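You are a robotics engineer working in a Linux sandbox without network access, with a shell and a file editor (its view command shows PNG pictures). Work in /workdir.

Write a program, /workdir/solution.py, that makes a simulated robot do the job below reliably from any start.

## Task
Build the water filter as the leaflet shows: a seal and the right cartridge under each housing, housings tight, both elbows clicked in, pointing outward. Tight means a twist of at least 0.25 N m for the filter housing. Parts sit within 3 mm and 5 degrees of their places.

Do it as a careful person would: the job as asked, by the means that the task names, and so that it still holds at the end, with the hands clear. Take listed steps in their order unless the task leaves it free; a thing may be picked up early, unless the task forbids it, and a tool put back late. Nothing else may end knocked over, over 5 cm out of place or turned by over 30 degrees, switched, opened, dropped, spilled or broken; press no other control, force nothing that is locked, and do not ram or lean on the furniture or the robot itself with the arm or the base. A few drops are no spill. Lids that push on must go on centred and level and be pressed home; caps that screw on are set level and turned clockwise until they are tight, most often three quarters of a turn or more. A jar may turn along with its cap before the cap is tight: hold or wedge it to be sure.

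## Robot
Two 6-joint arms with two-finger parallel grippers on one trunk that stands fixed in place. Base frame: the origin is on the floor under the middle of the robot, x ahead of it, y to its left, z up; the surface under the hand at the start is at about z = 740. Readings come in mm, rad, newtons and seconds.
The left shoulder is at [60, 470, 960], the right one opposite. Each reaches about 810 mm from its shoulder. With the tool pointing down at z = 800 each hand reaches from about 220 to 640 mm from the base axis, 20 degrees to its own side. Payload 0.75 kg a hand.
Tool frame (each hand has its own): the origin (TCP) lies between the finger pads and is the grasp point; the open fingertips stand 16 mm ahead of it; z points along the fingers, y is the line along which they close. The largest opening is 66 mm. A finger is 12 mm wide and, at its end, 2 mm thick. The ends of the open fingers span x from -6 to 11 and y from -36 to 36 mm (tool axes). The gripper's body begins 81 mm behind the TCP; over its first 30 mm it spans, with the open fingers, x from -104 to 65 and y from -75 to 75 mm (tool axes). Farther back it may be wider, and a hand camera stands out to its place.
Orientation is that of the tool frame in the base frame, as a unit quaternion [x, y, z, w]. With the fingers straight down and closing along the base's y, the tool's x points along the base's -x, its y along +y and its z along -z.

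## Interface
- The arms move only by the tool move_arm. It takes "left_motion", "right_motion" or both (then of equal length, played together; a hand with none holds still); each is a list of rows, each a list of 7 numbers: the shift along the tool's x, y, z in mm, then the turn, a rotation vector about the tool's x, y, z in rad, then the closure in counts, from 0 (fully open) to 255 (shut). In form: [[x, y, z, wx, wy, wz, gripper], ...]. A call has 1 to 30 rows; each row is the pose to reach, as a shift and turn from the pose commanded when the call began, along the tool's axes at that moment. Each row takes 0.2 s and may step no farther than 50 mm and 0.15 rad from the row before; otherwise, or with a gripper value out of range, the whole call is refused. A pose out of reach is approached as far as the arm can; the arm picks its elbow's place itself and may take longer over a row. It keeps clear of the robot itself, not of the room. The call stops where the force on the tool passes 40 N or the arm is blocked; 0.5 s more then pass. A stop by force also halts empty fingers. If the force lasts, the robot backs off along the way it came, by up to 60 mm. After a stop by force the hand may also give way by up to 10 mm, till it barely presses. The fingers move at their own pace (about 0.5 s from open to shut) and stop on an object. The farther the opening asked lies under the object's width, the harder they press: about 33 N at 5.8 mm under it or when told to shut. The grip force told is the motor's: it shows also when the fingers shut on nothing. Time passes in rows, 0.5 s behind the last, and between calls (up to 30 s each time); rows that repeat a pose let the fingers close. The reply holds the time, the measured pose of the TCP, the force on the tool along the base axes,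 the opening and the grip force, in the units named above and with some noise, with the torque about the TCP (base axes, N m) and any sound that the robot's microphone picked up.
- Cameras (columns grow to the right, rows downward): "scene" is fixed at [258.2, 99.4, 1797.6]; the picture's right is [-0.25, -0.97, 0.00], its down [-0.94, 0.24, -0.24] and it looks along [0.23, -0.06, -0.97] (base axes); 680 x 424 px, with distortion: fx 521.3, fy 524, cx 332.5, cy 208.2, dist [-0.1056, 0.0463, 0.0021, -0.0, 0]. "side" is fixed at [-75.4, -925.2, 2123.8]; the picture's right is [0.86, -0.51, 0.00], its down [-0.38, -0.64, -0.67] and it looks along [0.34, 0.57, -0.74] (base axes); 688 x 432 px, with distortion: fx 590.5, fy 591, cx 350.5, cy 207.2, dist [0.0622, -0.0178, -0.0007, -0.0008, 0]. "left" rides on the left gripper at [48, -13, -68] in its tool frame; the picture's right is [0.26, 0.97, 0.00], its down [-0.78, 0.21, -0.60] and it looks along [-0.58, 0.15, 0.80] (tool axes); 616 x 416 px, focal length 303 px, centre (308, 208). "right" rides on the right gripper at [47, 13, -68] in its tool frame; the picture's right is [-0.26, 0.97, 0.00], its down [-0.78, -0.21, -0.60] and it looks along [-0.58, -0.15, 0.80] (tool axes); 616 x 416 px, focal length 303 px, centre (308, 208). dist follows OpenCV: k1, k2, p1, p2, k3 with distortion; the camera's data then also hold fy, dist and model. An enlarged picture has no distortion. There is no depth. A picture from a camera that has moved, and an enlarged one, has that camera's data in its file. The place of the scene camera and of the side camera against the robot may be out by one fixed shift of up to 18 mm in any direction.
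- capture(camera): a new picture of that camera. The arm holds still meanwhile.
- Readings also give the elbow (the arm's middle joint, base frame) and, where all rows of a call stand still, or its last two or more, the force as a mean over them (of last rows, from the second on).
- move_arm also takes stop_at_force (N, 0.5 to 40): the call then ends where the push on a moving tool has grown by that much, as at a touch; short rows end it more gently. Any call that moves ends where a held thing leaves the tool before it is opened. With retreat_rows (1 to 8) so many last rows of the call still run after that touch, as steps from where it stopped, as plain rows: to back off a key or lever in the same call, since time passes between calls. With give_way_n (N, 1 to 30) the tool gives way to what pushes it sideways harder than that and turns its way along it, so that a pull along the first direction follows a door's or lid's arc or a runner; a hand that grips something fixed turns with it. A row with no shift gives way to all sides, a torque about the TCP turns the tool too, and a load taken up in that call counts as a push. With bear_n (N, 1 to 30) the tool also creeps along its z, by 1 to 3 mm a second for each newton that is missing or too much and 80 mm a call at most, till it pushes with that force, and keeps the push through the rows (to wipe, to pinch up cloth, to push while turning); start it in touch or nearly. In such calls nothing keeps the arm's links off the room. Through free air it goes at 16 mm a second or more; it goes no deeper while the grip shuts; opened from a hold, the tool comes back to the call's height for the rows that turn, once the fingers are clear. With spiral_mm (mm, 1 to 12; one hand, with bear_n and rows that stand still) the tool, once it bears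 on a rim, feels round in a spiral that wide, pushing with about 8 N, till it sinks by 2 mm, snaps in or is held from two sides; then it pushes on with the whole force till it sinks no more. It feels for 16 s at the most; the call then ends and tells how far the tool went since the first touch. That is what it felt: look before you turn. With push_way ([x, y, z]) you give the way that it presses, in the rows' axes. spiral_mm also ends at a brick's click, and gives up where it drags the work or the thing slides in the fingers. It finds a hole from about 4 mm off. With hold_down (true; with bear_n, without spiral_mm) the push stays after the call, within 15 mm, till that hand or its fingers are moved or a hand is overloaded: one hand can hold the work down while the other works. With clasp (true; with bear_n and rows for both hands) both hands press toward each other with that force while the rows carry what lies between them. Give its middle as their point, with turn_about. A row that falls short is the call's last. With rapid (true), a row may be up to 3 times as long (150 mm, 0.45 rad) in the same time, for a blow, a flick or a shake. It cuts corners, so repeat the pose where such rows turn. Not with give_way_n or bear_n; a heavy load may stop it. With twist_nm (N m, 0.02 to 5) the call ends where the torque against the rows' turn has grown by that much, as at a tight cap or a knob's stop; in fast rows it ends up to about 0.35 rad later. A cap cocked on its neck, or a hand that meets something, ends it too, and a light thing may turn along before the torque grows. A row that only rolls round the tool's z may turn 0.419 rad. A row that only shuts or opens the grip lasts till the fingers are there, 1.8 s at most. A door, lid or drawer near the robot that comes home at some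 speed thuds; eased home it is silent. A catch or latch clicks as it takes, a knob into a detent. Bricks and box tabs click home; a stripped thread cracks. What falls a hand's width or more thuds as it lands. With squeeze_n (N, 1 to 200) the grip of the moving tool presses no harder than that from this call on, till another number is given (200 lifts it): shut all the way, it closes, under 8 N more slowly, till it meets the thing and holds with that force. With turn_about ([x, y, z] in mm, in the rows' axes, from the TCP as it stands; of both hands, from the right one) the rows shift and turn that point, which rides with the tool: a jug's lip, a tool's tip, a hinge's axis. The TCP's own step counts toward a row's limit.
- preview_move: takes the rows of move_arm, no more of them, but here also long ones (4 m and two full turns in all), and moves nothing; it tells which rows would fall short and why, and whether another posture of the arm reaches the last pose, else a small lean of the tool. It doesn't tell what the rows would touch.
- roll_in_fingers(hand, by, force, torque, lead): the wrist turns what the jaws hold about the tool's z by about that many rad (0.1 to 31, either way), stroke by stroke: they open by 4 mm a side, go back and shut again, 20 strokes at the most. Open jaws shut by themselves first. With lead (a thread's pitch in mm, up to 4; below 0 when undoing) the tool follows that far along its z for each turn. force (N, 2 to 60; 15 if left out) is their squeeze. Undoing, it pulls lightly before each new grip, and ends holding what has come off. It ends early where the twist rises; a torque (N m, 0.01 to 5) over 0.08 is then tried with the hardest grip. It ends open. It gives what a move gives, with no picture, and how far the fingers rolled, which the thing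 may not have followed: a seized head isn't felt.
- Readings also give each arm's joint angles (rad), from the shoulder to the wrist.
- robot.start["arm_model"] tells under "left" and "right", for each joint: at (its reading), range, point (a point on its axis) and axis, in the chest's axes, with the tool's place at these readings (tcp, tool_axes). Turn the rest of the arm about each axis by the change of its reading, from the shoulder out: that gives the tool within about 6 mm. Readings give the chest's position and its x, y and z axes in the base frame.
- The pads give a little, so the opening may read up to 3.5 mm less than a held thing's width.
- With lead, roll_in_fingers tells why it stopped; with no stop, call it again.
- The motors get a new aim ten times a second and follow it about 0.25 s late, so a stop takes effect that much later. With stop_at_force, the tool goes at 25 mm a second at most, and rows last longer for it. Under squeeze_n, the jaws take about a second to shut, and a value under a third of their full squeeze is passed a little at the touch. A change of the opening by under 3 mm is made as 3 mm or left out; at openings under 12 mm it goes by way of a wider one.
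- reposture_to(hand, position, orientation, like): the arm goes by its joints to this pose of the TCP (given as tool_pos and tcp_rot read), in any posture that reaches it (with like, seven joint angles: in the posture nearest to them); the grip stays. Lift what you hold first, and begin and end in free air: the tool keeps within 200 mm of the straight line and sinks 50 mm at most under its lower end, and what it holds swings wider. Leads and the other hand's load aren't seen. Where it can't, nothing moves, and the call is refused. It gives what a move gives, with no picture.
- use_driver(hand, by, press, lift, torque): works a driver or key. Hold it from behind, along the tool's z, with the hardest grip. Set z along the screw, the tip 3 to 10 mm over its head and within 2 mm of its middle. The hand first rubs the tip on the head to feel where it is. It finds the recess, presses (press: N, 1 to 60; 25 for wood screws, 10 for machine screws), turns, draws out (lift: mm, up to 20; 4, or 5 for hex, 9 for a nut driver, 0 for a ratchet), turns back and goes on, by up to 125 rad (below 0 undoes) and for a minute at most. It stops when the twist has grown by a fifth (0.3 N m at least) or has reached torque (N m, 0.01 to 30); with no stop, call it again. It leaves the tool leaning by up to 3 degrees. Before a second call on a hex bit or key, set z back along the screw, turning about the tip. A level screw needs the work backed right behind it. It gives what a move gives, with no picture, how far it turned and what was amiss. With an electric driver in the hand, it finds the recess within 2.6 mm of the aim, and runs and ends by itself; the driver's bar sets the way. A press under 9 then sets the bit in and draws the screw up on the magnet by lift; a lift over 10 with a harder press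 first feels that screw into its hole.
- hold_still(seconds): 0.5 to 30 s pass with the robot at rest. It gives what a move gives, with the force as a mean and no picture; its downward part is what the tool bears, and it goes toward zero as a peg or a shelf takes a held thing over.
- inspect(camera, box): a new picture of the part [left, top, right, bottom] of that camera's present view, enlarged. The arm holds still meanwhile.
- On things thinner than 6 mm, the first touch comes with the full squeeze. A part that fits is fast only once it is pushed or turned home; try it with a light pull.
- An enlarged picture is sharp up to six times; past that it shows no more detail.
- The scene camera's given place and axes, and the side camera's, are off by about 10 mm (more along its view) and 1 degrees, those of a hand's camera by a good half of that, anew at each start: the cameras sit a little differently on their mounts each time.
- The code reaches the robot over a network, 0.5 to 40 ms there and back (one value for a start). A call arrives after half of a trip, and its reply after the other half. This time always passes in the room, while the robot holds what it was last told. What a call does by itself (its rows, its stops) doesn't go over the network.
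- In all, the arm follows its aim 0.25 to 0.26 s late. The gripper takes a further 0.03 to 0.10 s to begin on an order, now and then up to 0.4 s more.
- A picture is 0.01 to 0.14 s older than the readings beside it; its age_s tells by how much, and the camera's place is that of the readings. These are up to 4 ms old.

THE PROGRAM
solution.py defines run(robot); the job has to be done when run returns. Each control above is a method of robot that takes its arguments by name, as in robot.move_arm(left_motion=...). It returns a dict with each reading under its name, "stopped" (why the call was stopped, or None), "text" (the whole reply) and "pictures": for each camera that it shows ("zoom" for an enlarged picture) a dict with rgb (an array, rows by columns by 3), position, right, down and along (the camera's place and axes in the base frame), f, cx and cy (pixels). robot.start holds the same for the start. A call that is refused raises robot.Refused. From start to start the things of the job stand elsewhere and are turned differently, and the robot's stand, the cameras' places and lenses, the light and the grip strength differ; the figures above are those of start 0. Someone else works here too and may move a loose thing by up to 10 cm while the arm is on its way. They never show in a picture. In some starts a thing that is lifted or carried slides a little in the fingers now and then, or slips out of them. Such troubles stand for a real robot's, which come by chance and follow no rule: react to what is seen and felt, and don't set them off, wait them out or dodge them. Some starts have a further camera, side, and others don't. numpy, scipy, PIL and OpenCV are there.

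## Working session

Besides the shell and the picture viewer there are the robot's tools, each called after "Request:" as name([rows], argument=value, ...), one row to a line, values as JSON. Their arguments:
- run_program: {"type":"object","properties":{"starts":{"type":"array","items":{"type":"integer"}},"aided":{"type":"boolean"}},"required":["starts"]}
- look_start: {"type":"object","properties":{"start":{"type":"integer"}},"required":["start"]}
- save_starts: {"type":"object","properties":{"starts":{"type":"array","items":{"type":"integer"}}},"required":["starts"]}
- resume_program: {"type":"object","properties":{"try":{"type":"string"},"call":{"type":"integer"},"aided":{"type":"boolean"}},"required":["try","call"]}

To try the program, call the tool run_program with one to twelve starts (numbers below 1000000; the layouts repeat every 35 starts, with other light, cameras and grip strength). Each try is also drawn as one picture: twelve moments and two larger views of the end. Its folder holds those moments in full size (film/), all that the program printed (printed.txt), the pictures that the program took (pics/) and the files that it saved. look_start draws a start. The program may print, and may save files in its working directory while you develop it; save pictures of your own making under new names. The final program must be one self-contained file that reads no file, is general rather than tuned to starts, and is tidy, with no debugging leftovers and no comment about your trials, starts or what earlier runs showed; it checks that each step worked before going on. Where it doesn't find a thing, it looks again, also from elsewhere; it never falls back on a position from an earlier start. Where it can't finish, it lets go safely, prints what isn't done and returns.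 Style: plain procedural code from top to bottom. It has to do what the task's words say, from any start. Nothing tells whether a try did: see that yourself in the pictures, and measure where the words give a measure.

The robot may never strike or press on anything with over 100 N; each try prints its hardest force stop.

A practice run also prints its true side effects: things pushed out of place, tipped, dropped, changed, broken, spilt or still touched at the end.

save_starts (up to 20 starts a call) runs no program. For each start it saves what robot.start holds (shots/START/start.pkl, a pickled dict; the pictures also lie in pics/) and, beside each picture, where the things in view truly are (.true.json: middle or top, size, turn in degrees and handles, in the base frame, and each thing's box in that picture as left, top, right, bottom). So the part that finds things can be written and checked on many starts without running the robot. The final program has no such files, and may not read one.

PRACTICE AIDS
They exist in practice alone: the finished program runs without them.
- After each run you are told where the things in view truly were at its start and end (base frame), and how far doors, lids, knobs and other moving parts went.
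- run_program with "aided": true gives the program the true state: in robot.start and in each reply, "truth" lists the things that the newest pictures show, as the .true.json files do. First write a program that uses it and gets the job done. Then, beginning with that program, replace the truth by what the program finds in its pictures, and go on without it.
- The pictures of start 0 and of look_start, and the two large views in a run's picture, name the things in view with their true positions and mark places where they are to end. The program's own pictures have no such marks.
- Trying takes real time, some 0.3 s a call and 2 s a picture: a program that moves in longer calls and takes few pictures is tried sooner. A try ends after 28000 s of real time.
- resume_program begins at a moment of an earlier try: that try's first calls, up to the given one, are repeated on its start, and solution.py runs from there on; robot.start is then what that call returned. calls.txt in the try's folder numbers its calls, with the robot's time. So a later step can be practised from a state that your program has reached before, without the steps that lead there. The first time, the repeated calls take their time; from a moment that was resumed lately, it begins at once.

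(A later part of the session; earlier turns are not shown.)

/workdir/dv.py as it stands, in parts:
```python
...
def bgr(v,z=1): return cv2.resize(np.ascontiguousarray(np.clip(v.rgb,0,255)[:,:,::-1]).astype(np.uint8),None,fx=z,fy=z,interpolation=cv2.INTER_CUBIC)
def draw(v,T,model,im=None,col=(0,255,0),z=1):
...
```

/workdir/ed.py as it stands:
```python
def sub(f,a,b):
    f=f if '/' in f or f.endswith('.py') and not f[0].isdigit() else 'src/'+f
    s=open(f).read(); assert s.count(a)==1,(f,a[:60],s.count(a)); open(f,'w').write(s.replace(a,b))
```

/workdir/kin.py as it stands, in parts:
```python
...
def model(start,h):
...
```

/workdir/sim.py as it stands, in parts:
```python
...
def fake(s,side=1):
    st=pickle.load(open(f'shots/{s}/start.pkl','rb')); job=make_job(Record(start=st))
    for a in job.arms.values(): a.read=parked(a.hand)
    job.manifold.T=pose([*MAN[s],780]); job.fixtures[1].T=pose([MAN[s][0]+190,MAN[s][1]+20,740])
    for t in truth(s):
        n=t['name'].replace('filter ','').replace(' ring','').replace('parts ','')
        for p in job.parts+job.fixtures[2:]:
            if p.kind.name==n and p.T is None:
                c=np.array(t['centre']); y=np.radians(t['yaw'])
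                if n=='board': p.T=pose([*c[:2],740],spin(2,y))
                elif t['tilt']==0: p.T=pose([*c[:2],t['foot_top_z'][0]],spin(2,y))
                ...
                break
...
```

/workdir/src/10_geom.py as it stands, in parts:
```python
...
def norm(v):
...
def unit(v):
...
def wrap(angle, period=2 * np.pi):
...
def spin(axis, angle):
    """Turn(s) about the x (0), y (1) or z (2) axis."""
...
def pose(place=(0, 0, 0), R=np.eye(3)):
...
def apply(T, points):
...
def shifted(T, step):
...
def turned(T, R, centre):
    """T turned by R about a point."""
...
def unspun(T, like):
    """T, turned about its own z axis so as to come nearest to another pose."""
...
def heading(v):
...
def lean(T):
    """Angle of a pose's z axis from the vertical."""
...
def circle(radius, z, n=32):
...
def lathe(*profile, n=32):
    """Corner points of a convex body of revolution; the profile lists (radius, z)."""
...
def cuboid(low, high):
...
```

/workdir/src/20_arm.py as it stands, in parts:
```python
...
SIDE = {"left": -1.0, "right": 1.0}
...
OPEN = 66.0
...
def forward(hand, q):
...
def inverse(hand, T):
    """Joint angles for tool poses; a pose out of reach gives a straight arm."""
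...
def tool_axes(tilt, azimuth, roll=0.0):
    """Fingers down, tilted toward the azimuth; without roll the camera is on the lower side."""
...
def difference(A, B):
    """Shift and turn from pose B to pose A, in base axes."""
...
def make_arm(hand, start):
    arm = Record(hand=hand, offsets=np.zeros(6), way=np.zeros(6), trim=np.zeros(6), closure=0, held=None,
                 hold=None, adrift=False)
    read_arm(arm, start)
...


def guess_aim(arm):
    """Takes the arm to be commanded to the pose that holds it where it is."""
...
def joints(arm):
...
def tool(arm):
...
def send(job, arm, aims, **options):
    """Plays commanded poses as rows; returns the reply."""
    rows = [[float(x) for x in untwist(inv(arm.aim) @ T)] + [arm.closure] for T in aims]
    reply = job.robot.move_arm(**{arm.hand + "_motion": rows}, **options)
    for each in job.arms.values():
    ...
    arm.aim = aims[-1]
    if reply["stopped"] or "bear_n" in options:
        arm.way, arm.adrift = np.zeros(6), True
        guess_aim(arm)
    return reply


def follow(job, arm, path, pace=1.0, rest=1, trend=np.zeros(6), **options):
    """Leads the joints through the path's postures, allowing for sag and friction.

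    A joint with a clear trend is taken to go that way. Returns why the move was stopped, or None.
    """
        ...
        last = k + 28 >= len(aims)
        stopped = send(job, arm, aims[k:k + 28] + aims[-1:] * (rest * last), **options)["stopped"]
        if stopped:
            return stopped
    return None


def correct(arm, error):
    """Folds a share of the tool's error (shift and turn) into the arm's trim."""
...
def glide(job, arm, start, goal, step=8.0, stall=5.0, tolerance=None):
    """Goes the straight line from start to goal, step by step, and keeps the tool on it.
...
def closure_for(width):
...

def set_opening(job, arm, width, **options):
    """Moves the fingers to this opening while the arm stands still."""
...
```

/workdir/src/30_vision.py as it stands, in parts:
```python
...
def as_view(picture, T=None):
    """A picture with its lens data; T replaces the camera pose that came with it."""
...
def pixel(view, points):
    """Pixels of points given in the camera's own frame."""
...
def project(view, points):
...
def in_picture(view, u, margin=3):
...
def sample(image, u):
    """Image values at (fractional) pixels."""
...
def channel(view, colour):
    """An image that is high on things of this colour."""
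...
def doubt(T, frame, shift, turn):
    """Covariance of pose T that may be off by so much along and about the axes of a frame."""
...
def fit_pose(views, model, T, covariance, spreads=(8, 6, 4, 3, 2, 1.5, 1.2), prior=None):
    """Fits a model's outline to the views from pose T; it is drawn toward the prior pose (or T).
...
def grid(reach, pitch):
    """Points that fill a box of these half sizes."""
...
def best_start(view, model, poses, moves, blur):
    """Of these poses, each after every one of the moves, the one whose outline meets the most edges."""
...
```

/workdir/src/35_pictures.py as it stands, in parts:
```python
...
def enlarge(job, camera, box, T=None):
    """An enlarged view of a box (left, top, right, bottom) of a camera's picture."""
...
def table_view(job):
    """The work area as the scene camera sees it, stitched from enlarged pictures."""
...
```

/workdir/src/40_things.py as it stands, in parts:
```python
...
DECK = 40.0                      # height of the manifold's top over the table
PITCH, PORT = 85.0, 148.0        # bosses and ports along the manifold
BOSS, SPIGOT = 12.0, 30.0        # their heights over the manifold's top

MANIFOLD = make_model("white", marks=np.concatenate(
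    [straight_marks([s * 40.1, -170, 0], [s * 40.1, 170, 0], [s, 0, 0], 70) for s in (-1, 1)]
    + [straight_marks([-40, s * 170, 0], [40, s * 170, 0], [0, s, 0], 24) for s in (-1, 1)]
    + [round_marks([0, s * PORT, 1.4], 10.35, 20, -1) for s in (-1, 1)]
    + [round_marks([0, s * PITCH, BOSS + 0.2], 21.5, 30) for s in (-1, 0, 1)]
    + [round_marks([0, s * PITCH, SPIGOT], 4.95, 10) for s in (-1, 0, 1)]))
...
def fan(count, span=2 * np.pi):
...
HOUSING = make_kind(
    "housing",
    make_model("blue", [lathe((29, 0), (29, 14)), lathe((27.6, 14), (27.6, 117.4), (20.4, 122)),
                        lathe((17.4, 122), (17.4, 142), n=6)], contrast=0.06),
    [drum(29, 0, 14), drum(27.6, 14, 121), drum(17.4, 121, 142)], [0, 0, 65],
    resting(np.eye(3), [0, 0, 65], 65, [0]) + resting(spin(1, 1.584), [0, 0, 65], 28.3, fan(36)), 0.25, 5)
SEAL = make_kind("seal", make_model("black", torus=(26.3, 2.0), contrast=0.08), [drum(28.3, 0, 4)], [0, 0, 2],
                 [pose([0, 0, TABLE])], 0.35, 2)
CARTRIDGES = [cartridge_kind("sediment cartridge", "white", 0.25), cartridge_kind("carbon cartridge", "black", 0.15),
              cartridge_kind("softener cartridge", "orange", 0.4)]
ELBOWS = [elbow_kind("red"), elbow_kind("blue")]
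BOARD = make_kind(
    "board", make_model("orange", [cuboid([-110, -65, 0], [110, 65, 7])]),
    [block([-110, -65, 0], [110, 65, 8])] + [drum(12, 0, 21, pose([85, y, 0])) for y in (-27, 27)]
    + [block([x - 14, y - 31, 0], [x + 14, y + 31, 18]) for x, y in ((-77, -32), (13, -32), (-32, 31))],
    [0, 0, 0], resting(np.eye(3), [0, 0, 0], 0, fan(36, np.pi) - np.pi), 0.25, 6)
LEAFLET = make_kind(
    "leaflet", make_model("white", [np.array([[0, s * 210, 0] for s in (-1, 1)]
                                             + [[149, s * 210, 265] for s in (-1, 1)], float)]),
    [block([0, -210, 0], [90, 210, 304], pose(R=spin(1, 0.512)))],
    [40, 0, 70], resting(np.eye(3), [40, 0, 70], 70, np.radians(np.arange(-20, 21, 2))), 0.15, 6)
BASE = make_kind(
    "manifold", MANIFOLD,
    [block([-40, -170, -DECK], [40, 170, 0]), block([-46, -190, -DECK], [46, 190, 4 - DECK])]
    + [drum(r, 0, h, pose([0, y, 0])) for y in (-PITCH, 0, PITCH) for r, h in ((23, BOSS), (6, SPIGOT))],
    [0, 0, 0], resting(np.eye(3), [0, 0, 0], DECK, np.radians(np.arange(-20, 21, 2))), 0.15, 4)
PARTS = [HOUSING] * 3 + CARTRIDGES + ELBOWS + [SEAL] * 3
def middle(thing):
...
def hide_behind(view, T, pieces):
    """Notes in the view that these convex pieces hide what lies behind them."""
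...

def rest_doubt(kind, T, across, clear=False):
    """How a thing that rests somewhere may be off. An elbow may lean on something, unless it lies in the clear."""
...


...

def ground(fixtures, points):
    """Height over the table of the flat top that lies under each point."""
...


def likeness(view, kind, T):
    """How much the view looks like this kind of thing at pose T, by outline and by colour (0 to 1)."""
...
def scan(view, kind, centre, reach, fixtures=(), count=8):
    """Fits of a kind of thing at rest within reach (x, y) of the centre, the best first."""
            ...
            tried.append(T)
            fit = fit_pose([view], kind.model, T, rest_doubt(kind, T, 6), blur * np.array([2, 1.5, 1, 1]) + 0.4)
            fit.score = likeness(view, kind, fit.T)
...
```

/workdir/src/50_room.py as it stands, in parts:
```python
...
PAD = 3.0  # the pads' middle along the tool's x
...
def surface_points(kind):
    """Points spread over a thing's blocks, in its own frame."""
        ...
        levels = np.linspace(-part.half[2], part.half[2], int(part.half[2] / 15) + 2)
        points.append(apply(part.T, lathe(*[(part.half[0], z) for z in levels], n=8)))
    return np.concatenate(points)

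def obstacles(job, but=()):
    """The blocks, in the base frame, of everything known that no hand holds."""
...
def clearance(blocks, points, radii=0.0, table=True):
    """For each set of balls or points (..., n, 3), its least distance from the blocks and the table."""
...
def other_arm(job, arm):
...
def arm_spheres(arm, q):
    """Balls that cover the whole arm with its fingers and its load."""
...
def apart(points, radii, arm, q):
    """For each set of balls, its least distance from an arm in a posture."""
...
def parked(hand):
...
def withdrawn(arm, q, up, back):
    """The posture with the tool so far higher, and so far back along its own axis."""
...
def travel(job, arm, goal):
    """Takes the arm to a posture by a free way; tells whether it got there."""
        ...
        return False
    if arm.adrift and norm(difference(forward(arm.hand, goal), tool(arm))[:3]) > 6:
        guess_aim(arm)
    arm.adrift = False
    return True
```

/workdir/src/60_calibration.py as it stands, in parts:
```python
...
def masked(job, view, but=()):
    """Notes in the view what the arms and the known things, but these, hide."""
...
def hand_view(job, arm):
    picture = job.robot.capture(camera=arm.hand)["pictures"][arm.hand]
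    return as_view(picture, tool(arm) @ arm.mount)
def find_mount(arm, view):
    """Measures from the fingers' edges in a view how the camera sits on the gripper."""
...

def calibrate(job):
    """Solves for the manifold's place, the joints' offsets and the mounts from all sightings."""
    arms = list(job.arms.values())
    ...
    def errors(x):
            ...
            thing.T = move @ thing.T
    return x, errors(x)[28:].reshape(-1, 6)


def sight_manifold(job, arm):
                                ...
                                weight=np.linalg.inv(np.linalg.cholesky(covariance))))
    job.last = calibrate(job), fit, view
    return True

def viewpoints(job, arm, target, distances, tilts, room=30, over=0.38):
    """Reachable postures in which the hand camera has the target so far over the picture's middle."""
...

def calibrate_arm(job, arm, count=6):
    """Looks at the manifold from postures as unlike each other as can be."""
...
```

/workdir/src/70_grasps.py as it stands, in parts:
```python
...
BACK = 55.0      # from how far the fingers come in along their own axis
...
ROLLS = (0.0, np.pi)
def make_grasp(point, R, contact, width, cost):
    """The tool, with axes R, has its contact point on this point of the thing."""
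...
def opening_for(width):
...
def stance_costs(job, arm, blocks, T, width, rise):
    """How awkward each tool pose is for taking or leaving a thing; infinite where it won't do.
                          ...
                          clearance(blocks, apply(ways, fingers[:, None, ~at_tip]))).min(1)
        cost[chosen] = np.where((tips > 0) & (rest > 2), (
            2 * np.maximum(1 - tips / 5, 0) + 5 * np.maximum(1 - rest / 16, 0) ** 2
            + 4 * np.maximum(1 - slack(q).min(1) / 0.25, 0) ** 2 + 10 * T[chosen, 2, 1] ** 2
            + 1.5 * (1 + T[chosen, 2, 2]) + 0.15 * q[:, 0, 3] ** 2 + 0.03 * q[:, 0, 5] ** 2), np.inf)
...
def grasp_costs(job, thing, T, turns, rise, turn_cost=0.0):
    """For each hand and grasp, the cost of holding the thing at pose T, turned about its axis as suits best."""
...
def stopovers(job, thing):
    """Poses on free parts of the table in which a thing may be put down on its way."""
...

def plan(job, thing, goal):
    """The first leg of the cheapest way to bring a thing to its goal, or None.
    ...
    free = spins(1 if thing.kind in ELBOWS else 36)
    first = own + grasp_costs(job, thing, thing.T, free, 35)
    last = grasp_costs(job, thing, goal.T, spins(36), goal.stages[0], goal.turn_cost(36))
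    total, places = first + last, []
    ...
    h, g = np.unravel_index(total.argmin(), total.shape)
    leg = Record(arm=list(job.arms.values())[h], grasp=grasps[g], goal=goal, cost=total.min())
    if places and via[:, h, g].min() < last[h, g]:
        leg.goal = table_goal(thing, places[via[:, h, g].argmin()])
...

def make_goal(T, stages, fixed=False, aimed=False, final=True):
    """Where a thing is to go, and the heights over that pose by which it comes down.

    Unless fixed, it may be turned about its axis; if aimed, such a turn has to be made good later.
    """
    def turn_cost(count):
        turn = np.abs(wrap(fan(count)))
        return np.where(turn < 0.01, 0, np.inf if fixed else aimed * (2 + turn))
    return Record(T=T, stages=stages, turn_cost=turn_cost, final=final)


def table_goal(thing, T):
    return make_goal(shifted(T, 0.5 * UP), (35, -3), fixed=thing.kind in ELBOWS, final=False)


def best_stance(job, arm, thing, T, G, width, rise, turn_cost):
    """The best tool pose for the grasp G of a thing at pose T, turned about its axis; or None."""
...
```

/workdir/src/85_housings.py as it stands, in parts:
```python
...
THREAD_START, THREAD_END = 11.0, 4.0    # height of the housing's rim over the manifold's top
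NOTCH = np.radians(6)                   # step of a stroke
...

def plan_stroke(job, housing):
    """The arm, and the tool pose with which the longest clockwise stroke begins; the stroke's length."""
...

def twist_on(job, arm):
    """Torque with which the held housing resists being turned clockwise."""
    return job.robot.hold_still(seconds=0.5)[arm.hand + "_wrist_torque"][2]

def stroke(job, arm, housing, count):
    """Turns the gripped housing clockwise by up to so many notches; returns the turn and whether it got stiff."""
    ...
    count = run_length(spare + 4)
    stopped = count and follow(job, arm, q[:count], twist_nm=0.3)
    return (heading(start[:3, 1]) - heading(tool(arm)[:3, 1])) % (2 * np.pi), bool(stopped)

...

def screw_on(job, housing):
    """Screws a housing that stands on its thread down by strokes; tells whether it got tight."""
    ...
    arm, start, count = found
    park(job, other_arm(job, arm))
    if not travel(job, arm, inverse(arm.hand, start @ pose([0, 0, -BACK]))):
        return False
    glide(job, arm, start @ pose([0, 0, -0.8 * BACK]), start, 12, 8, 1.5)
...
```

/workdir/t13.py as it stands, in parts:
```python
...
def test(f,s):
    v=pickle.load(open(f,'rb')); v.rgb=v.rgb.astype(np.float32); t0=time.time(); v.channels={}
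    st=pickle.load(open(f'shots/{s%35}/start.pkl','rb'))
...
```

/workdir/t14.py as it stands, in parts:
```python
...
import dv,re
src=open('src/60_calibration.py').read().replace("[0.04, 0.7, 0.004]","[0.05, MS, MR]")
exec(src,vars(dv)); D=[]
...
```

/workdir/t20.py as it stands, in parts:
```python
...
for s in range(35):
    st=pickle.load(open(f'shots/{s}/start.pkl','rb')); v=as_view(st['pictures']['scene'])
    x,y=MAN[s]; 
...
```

View /workdir/v/a.png

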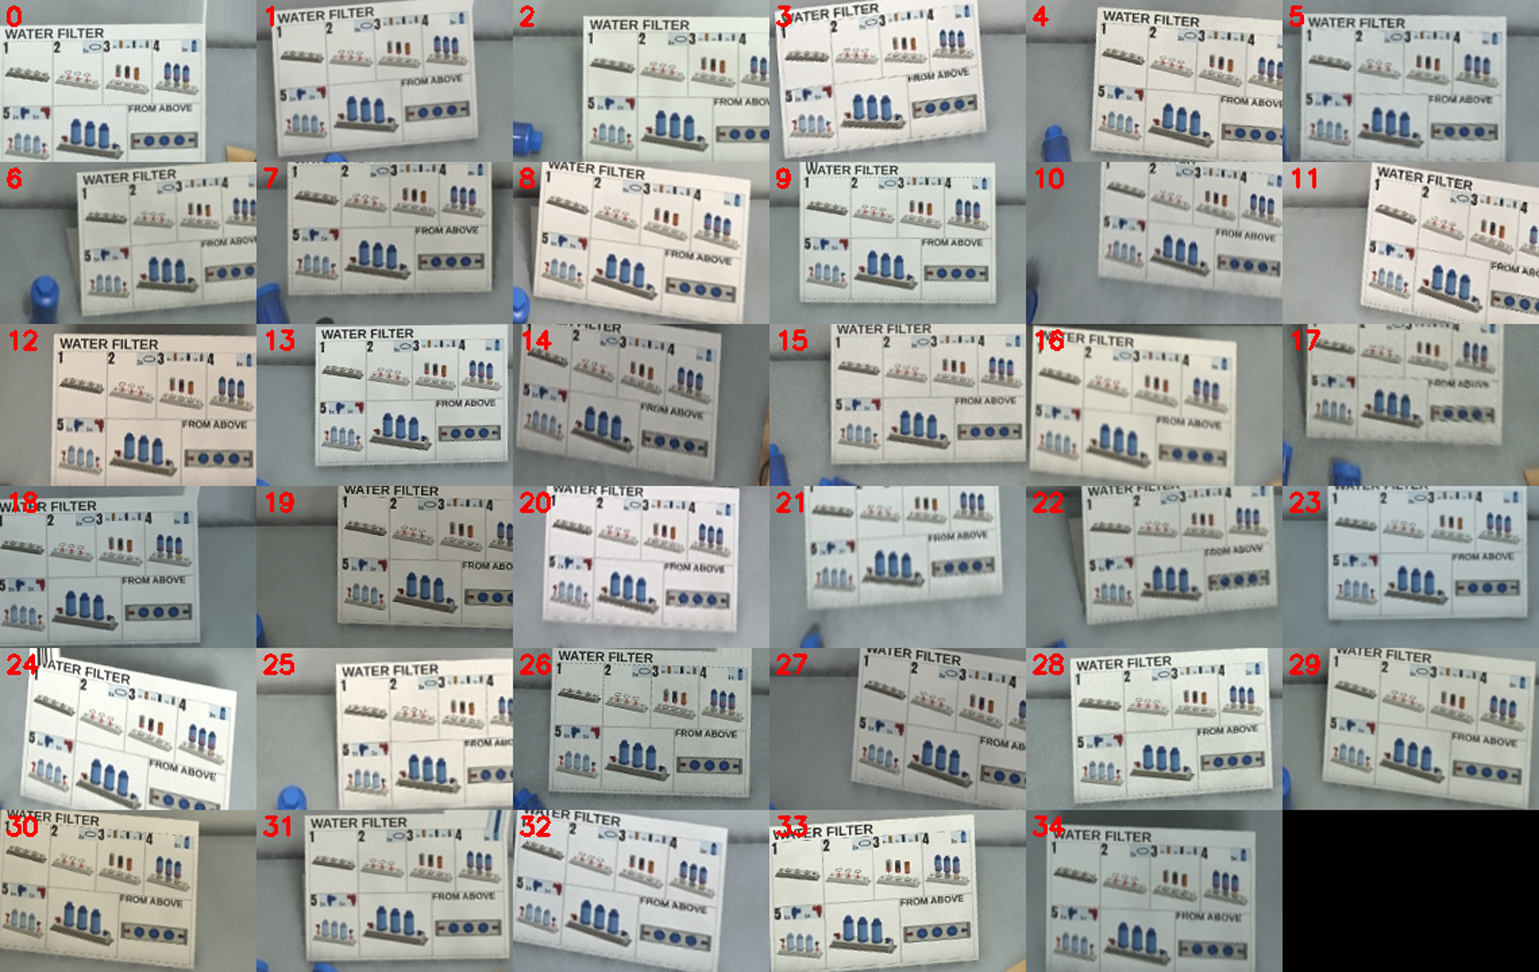

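```bash
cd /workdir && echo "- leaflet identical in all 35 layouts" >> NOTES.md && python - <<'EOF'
from ed import sub
# ---- arm
sub('20_arm.py','''    """Plays commanded poses as rows; returns the reply."""''','''    """Plays commanded poses as rows; tells whether the call was stopped or fell short."""''')
sub('20_arm.py','''    if reply["stopped"] or "bear_n" in options:
        arm.way, arm.adrift = np.zeros(6), True
        guess_aim(arm)
    return reply
''','''    halted = bool(reply["stopped"]) or "out of reach" in reply["text"]
    if halted:
        arm.way = np.zeros(6)
        guess_aim(arm)
    return halted
''')
sub('20_arm.py','''held=None,
                 hold=None, adrift=False)''','''held=None,
                 hold=None, grasp=None)''')
sub('20_arm.py','''Returns why the move was stopped, or None.''','''Tells whether the move was halted.''')
sub('20_arm.py','''        stopped = send(job, arm, aims[k:k + 28] + aims[-1:] * (rest * last), **options)["stopped"]
        if stopped:
            return stopped
    return None
''','''        if send(job, arm, aims[k:k + 28] + aims[-1:] * (rest * last), **options):
            return True
    return False
''')
sub('50_room.py','''    if arm.adrift and norm(difference(forward(arm.hand, goal), tool(arm))[:3]) > 6:
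        guess_aim(arm)
    arm.adrift = False
''','''    if norm(difference(forward(arm.hand, goal), tool(arm))[:3]) > 8:
        guess_aim(arm)
''')
sub('60_calibration.py','''    job.last = calibrate(job), fit, view
''','''    calibrate(job)
''')
sub('60_calibration.py','''    return x, errors(x)[28:].reshape(-1, 6)
''','')
# ---- things
s=open('src/40_things.py').read()
a=s.index('def rest_doubt'); b=s.index('def ground(')
s=s[:a]+'''def rest_doubt(kind, T, across, leaning=False):
    """How a thing that rests somewhere may be off: mostly along its support, unless it leans on something."""
    height, tilt = (3, 0.15) if leaning else (0.4, 0.02) if kind in ELBOWS else (1.5, 0.006)
    return (doubt(T, pose(apply(T, kind.middle)), [across, across, height], [tilt, tilt, 0.18])
            + doubt(T, T, 0, [0, 0, 0.3 * (kind is HOUSING)]))


def laid_flat(kind, T):
    """The pose of rest on the bare table that is nearest to T."""
    matters = [1, 1, 1] if kind in ELBOWS else [0, 0, 1]
    rest = min(kind.rests, key=lambda R: norm((R[2, :3] - T[2, :3]) * matters))
    turn = (heading(T[:3, 2]) - heading(rest[:3, 2])) * (lean(rest) > 0.5)
    flat = pose(apply(T, kind.middle) * [1, 1, 0], spin(2, turn)) @ rest
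    return flat if kind in ELBOWS else unspun(flat, T)


'''+s[b:]
s=s.replace('''            fit = fit_pose([view], kind.model, T, rest_doubt(kind, T, 6), blur * np.array([2, 1.5, 1, 1]) + 0.4)''','''            covariance = rest_doubt(kind, T, 6, kind in ELBOWS)
            fit = fit_pose([view], kind.model, T, covariance, blur * np.array([2, 1.5, 1, 1]) + 0.4)''')
open('src/40_things.py','w').write(s)
EOF
cat > src/65_survey.py <<'EOF'


# ---------------------------------------------------------------- survey of the table

def make_thing(kind):
    """A thing whose pose T is yet to be found. Failed looks and grasps are noted with it."""
    return Record(kind=kind, T=None, fast=False, not_at=[], failed={})


def make_job(robot):
    job = Record(robot=robot, arms={hand: make_arm(hand, robot.start) for hand in SIDE}, sightings=[], scene=None,
                 manifold=make_thing(BASE), parts=[make_thing(kind) for kind in PARTS])
    job.fixtures = [job.manifold, make_thing(LEAFLET), make_thing(BOARD)]
    for arm in job.arms.values():
        view = as_view(robot.start["pictures"][arm.hand])
        arm.nominal_mount = arm.finger_mount = arm.mount = inv(tool(arm)) @ view.T
        arm.mount_share = 0.0
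        find_mount(arm, view)
    return job


def park(job, arm):
    """Takes an arm out of the way; tells whether it got there."""
    if np.abs(joints(arm) - parked(arm.hand)).max() < 0.15 or travel(job, arm, parked(arm.hand)):
        return True
    follow(job, arm, [withdrawn(arm, joints(arm), 30, 40)], pace=0.4)
    return travel(job, arm, parked(arm.hand))


def find_manifold(job, view):
    """Finds the manifold in the scene camera's view, and sets that camera's pose by it."""
    fits = scan(view, BASE, [500, 0], (160, 260), count=3)
    if not fits or fits[0].score < 0.4:
        return False
    T = pose([*fits[0].T[:2, 3], TABLE + DECK], spin(2, heading(fits[0].T[:3, 0])))
    fit = fit_pose([view], MANIFOLD, T, doubt(T, view.T, 15, 0.015), (4, 3, 2, 1.5, 1.2, 1.2))
    job.scene = view.T = T @ inv(fit.T) @ view.T
    ports = [sample(channel(view, "red"), project(view, apply(T, circle(8, 1.4) + [0, y, 0]))).mean()
             for y in (PORT, -PORT)]
    job.manifold.T = T @ pose(R=spin(2, np.pi * (ports[0] < ports[1])))
    return True


def search(job, view, centre, reach):
    """Looks in a view, within reach (x, y) of the centre, for everything whose place isn't known."""
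    for thing in job.fixtures[1:] + job.parts:
        if thing.T is None:
            kind = thing.kind
            supports = [f for f in job.fixtures if f.T is not None and kind in PARTS]
            twins = [middle(t) for t in job.parts if t.kind is kind and t.T is not None]
            best = 0.0
            for fit in scan(masked(job, view), kind, centre, reach, supports):
                place = apply(fit.T, kind.middle)
                merit = fit.score * 0.7 ** sum(norm(place - wrong) < 20 for wrong in thing.not_at)
                if fit.score > 0.4 and merit > best and all(norm(place - twin) > 30 for twin in twins):
                    best, thing.T = merit, fit.T


def is_gone(job, view, thing):
    """Whether the view has the thing's place in sight and doesn't show the thing there."""
    kind = thing.kind
    masked(job, view, [thing])
    seen = apply(inv(view.T) @ thing.T, surface_points(kind))
    u = pixel(view, seen)
    if np.mean(in_picture(view, u) & (sample(view.hidden, u) > seen[:, 2])) < 0.7:
        return False
    fit = fit_pose([view], kind.model, thing.T, rest_doubt(kind, thing.T, 4), (5, 4, 3, 2, 1.5, 1.2))
    return likeness(view, kind, fit.T) < 0.3 or norm(apply(fit.T, kind.middle) - middle(thing)) > 10


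def survey(job):
    """Parks the arms and brings the places of all loose things up to date with the scene camera."""
    for arm in job.arms.values():
        park(job, arm)
    view = table_view(job)
    for thing in job.fixtures[2:] + job.parts:
        if thing.T is not None and not thing.fast and is_gone(job, view, thing):
            thing.T = None
    search(job, view, WORK_AREA.mean(0), np.ptp(WORK_AREA, axis=0)[:2] / 2)


def look_around(job, things):
    """Searches the table piece by piece with the hands' cameras till one of these things is found."""
    spots = grid((120, 400, 0), (240, 200, 1)) + [0, 0, TABLE]
    for spot in np.vstack([spots + [x, 0, 0] for x in (380, 650)]):
        arm = job.arms["left" if spot[1] > 0 else "right"]
        park(job, other_arm(job, arm))
        q = viewpoints(job, arm, spot, (380, 440), (0.2, 0.5), 60, 0.2)
        if len(q) and travel(job, arm, q[norm(q - joints(arm)).argmin()]):
            search(job, hand_view(job, arm), spot, (200, 200))
        if any(thing.T is not None for thing in things):
            return
EOF
cat > src/80_handling.py <<'EOF'


# ---------------------------------------------------------------- close looks

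def fit_near(view, kind, poses, moves, prior, covariance):
    """Fit of a thing in a close view, begun from the best of the poses after the best of the moves."""
    pixels_per_mm = view.f[0] / norm(apply(inv(view.T) @ prior, kind.middle))
    start = best_start(view, kind.model, poses, moves, round(max(0.8, 0.7 * pixels_per_mm), 1))
    spreads = max(1.1, 0.45 * pixels_per_mm) * np.array([4, 3, 2, 1.5, 1.2, 1, 1])
    return fit_pose([view], kind.model, start, covariance, spreads, prior)


def is_good(fit):
    return fit.share > 0.5 and fit.count > 25


def tilts_of(kind, T, angle):
    """Pose T, and the same tilted by the angle to all sides."""
    return [T] + [turned(T, rot(angle * axis), apply(T, kind.middle)) for axis in circle(1, 0, 6)]


def hex_turns(kind, poses):
    """The poses, for a housing with its six-sided head turned in all the ways that look different."""
    return [T @ pose(R=spin(2, a)) for T in poses for a in fan(3 if kind is HOUSING else 1, np.pi / 3)]


def look_at(job, arm, thing):
    """Measures with the hand's camera where a thing rests; tells whether it is about where it was thought."""
    view = masked(job, hand_view(job, arm), [thing])
    kind, T = thing.kind, thing.T
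    clear = clearance(obstacles(job, [thing]), apply(T, surface_points(kind)), table=False) > 7
    if clear:
        T = laid_flat(kind, T)
    poses = [turned(T, spin(2, a), middle(thing)) for a in ((0,) if lean(T) < 0.5 else (-0.2, -0.1, 0, 0.1, 0.2))]
    moves = pose(grid((14, 14, 0), 2))
    fit = fit_near(view, kind, hex_turns(kind, poses), moves, T, rest_doubt(kind, T, 10, kind in ELBOWS and not clear))
    if fit.share < 0.7:
        poses = [S for P in poses[::2] for S in tilts_of(kind, P, 0.22)]
        leaning = fit_near(view, kind, poses, moves, T, rest_doubt(kind, T, 10, True))
        fit = leaning if leaning.share > fit.share + 0.15 else fit
    if is_good(fit):
        thing.T = fit.T
    return is_good(fit)


def look_out(job, arm, target, thing, postures=(), afresh=False):
    """Takes a free hand to where it has a clear view of the target; tells whether it got there.

    It keeps out of the way of the other arm, also in the postures that this is yet to take.
    """
    other = other_arm(job, arm)
    q = viewpoints(job, arm, target, (200, 260, 330, 420), (0.1, 0.4, 0.7), 30, 0.15)
    for posture in postures:
        q = q[apart(*arm_spheres(arm, q), other, posture) > 45] if len(q) else q
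    if not len(q):
        return False
    rays = (forward(arm.hand, q) @ arm.mount)[:, :3, 3] - target
    points = target + unit(rays)[:, None] * np.linspace(35, norm(rays), 24).T[..., None]
    bare = Record(**{**vars(other), "held": None})
    free = np.minimum(clearance(obstacles(job, [thing]), points, table=False), apart(points, 0, bare, joints(other)))
    across = np.abs(unit(rays) @ tool(other)[:3, 1]) if other.held else 1
    as_now = unit(rays) @ unit((tool(arm) @ arm.mount)[:3, 3] - target) > 0.96
    cost = (3 * np.maximum(1 - free / 25, 0) + 2 * (1 - across) + norm(rays) / 200 + 1.5 * afresh * as_now
            + 0.15 * np.abs(q - joints(arm)).max(1) + 2 * np.maximum(unit(rays)[:, 2] - 0.6, 0))
    return any(travel(job, arm, posture) for posture in q[np.argsort(cost)[:3]])


def close_view(job, arm, points, but):
    """An enlarged view of these points by a hand's camera, set right by what it shows of the manifold."""
    whole = as_view(job.robot.start["pictures"][arm.hand], tool(arm) @ arm.mount)
    u, size = project(whole, points), np.array(whole.rgb.shape[1::-1])
    half = size / 2 * np.clip(((np.ptp(u, axis=0) + 40) / size).max(), 0.25, 1)
    centre = np.clip((u.min(0) + u.max(0)) / 2, half, size - half)
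    view = masked(job, enlarge(job, arm.hand, np.r_[centre - half, centre + half], whole.T), but)
    T = job.manifold.T
    hidden = view.hidden.copy()
    for thing in but:
        hide_behind(view, thing.T, thing.kind.model.pieces)
    spreads = view.f[0] / whole.f[0] * np.array([3, 2, 1.5, 1, 0.8]) + 0.5
    fit = fit_pose([view], MANIFOLD, T, doubt(T, view.T, 0.5, 0.004), spreads)
    if fit.share > 0.45 and fit.count > 25:
        view.T = T @ inv(fit.T) @ view.T
    view.hidden = hidden
    return view


def look_at_load(job, arm, goal):
    """Measures how the held thing sits in the fingers: a seal with the hand's own camera, else with the other."""
    thing, T = arm.held, tool(arm)
    prior = thing.T = T @ arm.hold
    if thing.kind is SEAL:
        view = masked(job, hand_view(job, arm), [thing])
    else:
        points = np.vstack([apply(prior, surface_points(thing.kind)), goal.T[:3, 3]])
        view = close_view(job, other_arm(job, arm), points, [thing])
    pinch = T @ pose(arm.grasp.contact)
    poses = [turned(prior, rot(a * T[:3, 1]), pinch[:3, 3]) for a in (0, -0.08, 0.08, -0.2, 0.2, -0.4, 0.4)]
    covariance = doubt(prior, pinch, [4, 0.7, 4], [0.02, 0.15, 0.02])
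    covariance += doubt(prior, prior, 0, [0, 0, 0.3 * (thing.kind is HOUSING)])
    fit = fit_near(view, thing.kind, poses, pose(grid((10, 0, 10), 2) @ T[:3, :3].T), prior, covariance)
    if is_good(fit):
        arm.hold = inv(T) @ fit.T
    return is_good(fit)


def fit_at_seat(view, kind, seat):
    """Fit of a part that was put on its seat, and may have stayed higher up or askew."""
    if kind in ELBOWS:
        hide_behind(view, seat, [lathe((11.5, -16), (11.5, 1))])
        poses = [seat @ pose([0, 0, 2], spin(2, a)) for a in fan(36)]
        start = best_start(view, kind.model, poses, pose(grid((3, 3, 3), 1.5)), 2.0)
        prior = unspun(poses[0], start)
        return fit_near(view, kind, [start], np.eye(4)[None], prior, doubt(prior, prior, 1.5, [0.03, 0.03, 0.3]))
    if kind is SEAL:
        hide_behind(view, seat, [lathe((23, 0), (23, BOSS - 2), (21.5, BOSS)), lathe((6, BOSS), (5, SPIGOT))])
    poses = tilts_of(kind, seat, 0.2) if kind is SEAL else hex_turns(kind, [seat])
    moves = pose(grid((6, 6, 8) if kind is SEAL else (2, 2, 8), 2) + [0, 0, 6])
    covariance = doubt(seat, seat, [1.5, 1.5, 5], [0.05, 0.05, 0.3] if kind is SEAL else [0.015, 0.015, 0.3])
    return fit_near(view, kind, poses, moves, seat, covariance)


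def look_at_seat(job, part, seat):
    """Looks, if need be from several sides, how a part sits on its seat; tells whether it is there."""
    points = apply(seat, surface_points(part.kind))
    arms = sorted(job.arms.values(), key=lambda arm: norm(tool(arm)[:3, 3] - seat[:3, 3]))
    part.T = seat
    for k, arm in enumerate([arms[0], arms[0], arms[1]]):
        if k:
            park(job, other_arm(job, arm))
        if look_out(job, arm, points.mean(0), part, afresh=k > 0):
            fit = fit_at_seat(close_view(job, arm, points, [part]), part.kind, seat)
            if is_good(fit):
                part.T = fit.T
                return True
    lose(part)
    return False


def lose(thing):
    """Notes that a thing isn't where it was thought."""
    thing.not_at.append(middle(thing))
    thing.T = None


# ---------------------------------------------------------------- picking up and putting down

def holds(arm):
    return max(arm.grasp.width - 6, 1.5) < arm.width < arm.grasp.width + 4


def back_off(job, arm):
    T = tool(arm)
    follow(job, arm, [inverse(arm.hand, T @ pose([0, 0, -d])) for d in (0.3 * BACK, BACK)], pace=0.4)


def lift(job, arm, height):
    """Raises the tool straight up."""
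    T = tool(arm)
    heights = np.linspace(0, height, int(height / 20) + 2)[1:]
    follow(job, arm, [inverse(arm.hand, shifted(T, z * UP)) for z in heights], pace=0.3)


def come_before(job, arm, stance):
    """Brings the open hand to where it can go straight in to the stance; tells whether it got there."""
    park(job, other_arm(job, arm))
    if arm.width < OPEN - 2:
        set_opening(job, arm, OPEN)
    return stance is not None and travel(job, arm, inverse(arm.hand, stance @ pose([0, 0, -BACK])))


def take_hold(job, arm, thing, grasp, stance):
    """Goes in to the stance and shuts the fingers; tells whether they hold the thing."""
    arm.grasp, arm.closure = grasp, closure_for(opening_for(grasp.width))
    if glide(job, arm, stance @ pose([0, 0, -0.8 * BACK]), stance, tolerance=1.5) < 3.5:
        set_opening(job, arm, 0, squeeze_n=200)
        if holds(arm):
            arm.held, arm.hold = thing, inv(tool(arm)) @ thing.T
            arm.hold[1, 3] -= apply(arm.hold @ grasp.T, grasp.contact)[1]
            return True
    let_go(job, arm)
    return False


def let_go(job, arm):
    """Opens the fingers and backs off. A thing that has slipped out of them counts as lost."""
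    if arm.held:
        arm.held.T = tool(arm) @ arm.hold if holds(arm) else None
    set_opening(job, arm, opening_for(arm.grasp.width))
    arm.held = None
    back_off(job, arm)
    set_opening(job, arm, OPEN)


def pick(job, thing, leg):
    """Takes a thing up with the leg's grasp; tells whether the hand holds it."""
    arm, grasp, before = leg.arm, leg.grasp, above_table(thing)
    stance = best_stance(job, arm, thing, before, grasp.T, grasp.width, 35, np.zeros(1 if thing.kind in ELBOWS else 72))
    if not come_before(job, arm, stance):
        return False
    if not look_at(job, arm, thing):
        lose(thing)
        return False
    found = (thing.T if thing.kind in ELBOWS else unspun(thing.T, before)) @ inv(before) @ stance
    if norm(difference(found, stance) * np.repeat([1, 50], 3)) > 14 or not take_hold(job, arm, thing, grasp, found):
        return False
    lift(job, arm, 35)
    return True


def lower(job, arm, goal, stance):
    """Brings the held thing down by the goal's stages, watched where they say so; tells whether it got there."""
    for k, (high, low) in enumerate(zip(goal.stages, goal.stages[1:])):
        if k < goal.looks and not look_at_load(job, arm, goal) and goal.wary:
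            return False
        levelled = unspun(goal.T, tool(arm) @ arm.hold) @ inv(arm.hold)
        if not holds(arm) or norm(difference(levelled, stance) * np.repeat([1, 100], 3)) > 20:
            return False
        step = 16 if high - low > 50 else 7 if high - low > 16 else 4
        last = low == goal.stages[-1]
        over = low + glide(job, arm, shifted(levelled, high * UP), shifted(levelled, low * UP), step, max(step, 6),
                           None if last else 0.6)
        if over > low + 5:
            break
    return over < goal.slack and holds(arm)


def set_down(job, arm, goal):
    """Brings the held thing down on the goal, in a few tries; tells whether it is there."""
    thing, top = arm.held, goal.stages[0]
    for k in range(4 if goal.final else 1):
        stance = best_stance(job, arm, thing, goal.T, inv(arm.hold), arm.grasp.width, top, goal.turn_cost(72))
        if stance is None or not holds(arm):
            return False
        if not travel(job, arm, inverse(arm.hand, shifted(stance, top * UP))):
            park(job, other_arm(job, arm))
            continue
        if goal.looks and thing.kind is not SEAL:
            look_out(job, other_arm(job, arm), goal.T[:3, 3] + 0.6 * top * UP, thing, [inverse(arm.hand, stance)], k > 0)
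        goal.wary = k < 2 and thing.kind is not SEAL
        if lower(job, arm, goal, stance):
            return True
        sunk = goal.T[2, 3] + top - (tool(arm) @ arm.hold)[2, 3]
        if sunk > 6 and holds(arm):
            lift(job, arm, sunk)
    return False


def put_aside(job, arm):
    """Gets rid of the held thing by putting it down on a free part of the table."""
    thing = arm.held
    park(job, other_arm(job, arm))
    for T in stopovers(job, thing):
        if not holds(arm) or set_down(job, arm, table_goal(thing, T)):
            break
    let_go(job, arm)
EOF
cat > src/88_elbows.py <<'EOF'


# ---------------------------------------------------------------- clicking an elbow in
# An elbow swivels in its port only until it has clicked, so it is aimed first and pressed last.

AIMED = np.radians(3.5)
SWIVEL_GRASPS = [
    make_grasp([8 * (k % 2), 0, 18.1], tool_axes(tilt, k * np.pi / 2, roll), [PAD, 0, 10], 34 if k % 2 else 18, k % 2)
    for k in range(4) for tilt in np.radians([20, 25, 30, 40, 50, 60]) for roll in ROLLS]


def off_aim(elbow, seat):
    """By how much the elbow has to be turned to point outward."""
    return wrap(heading(seat[:3, 0]) - heading(elbow.T[:3, 0]))


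def plan_swivel(job, elbow, seat):
    """The arm and grasp that can turn the elbow farthest toward its aim, and that turn; or None."""
    error = off_aim(elbow, seat)
    turns = np.linspace(0, error, int(abs(error) / NOTCH) + 2)
    poses = unspun(shifted(seat, 2 * UP), elbow.T) @ pose(R=spin(2, turns))
    blocks, best = obstacles(job, [elbow]), (np.inf, None)
    for arm in job.arms.values():
        for index, grasp in enumerate(SWIVEL_GRASPS):
            costs = stance_costs(job, arm, blocks, poses @ grasp.T, grasp.width, 20)
            costs[1:][np.abs(np.diff(inverse(arm.hand, poses @ grasp.T), axis=0)).max(1) > 0.6] = np.inf
            costs = np.maximum.accumulate(costs) + 10 * np.abs(error - turns) + 4 * (turns != error) + grasp.cost
            costs[0] = np.inf
            cost = costs.min() + 3 * elbow.failed.get((arm.hand, "swivel", index), 0)
            if cost < best[0]:
                best = (cost, Record(arm=arm, grasp=grasp, turn=turns[costs.argmin()], key=(arm.hand, "swivel", index)))
    return best[1]


def is_loose(job, arm):
    """Tells by a light pull whether the gripped elbow still comes out of its port."""
    start = tool(arm)
    lift(job, arm, 7)
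    return tool(arm)[2, 3] - start[2, 3] > 3.3


def swivel(job, arm, stance, centre, turn):
    """Turns the gripped elbow about its port, step by step and a little lifted."""
    for angle in np.linspace(0, turn, int(abs(turn) / 0.2) + 3):
        T = turned(shifted(stance, 3 * UP), spin(2, angle), centre)
        if follow(job, arm, [inverse(arm.hand, T)], 0.5, 0):
            return
        correct(arm, difference(T, tool(arm)))


def press_home(job, arm):
    """Presses the gripped elbow straight down till it holds against a light pull; tells whether it does."""
    for force in (20, 25, 29):
        lower_down = forward(arm.hand, inverse(arm.hand, shifted(tool(arm), -10 * UP)) - arm.offsets)
        way = unit((inv(forward(arm.hand, arm.read)) @ lower_down)[:3, 3])
        send(job, arm, [arm.aim] * 10, bear_n=force, push_way=way.tolist(), spiral_mm=1)
        if not holds(arm):
            return False
        if not is_loose(job, arm):
            return True
    return False


def pull_out(job, arm, goal):
    """Pulls an elbow that has clicked in pointing amiss out of its port, and sets it in again."""
    start = tool(arm)
    for height in range(15, 100, 10):
        follow(job, arm, [inverse(arm.hand, shifted(start, height * UP))], 0.3)
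        if tool(arm)[2, 3] - start[2, 3] > 8:
            lift(job, arm, 20)
            return set_down(job, arm, goal)
    return True


def click_in(job, elbow, seat, goal):
    """Aims an elbow that stands in its port and clicks it in; tells whether it is fast and points outward."""
    for _ in range(7):
        move = plan_swivel(job, elbow, seat)
        if move is None:
            return False
        arm, grasp, before = move.arm, move.grasp, unspun(shifted(seat, 2 * UP), elbow.T)
        elbow.failed[move.key] = elbow.failed.get(move.key, 0) + 1
        if not come_before(job, arm, before @ grasp.T):
            continue
        fit = fit_at_seat(masked(job, hand_view(job, arm), [elbow]), elbow.kind, seat)
        if not is_good(fit):
            if not look_at_seat(job, elbow, seat):
                return False
            continue
        elbow.T = unspun(pose(fit.T[:3, 3]), fit.T)
        error, surprise = off_aim(elbow, seat), off_aim(elbow, before)
        if abs(surprise) > 0.2 or not take_hold(job, arm, elbow, grasp, elbow.T @ grasp.T):
            continue
        elbow.failed[move.key] -= 1
        stance = tool(arm)
        if not is_loose(job, arm):
            elbow.fast = abs(error) < AIMED
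            if not elbow.fast and not pull_out(job, arm, goal):
                put_aside(job, arm)
                return False
        else:
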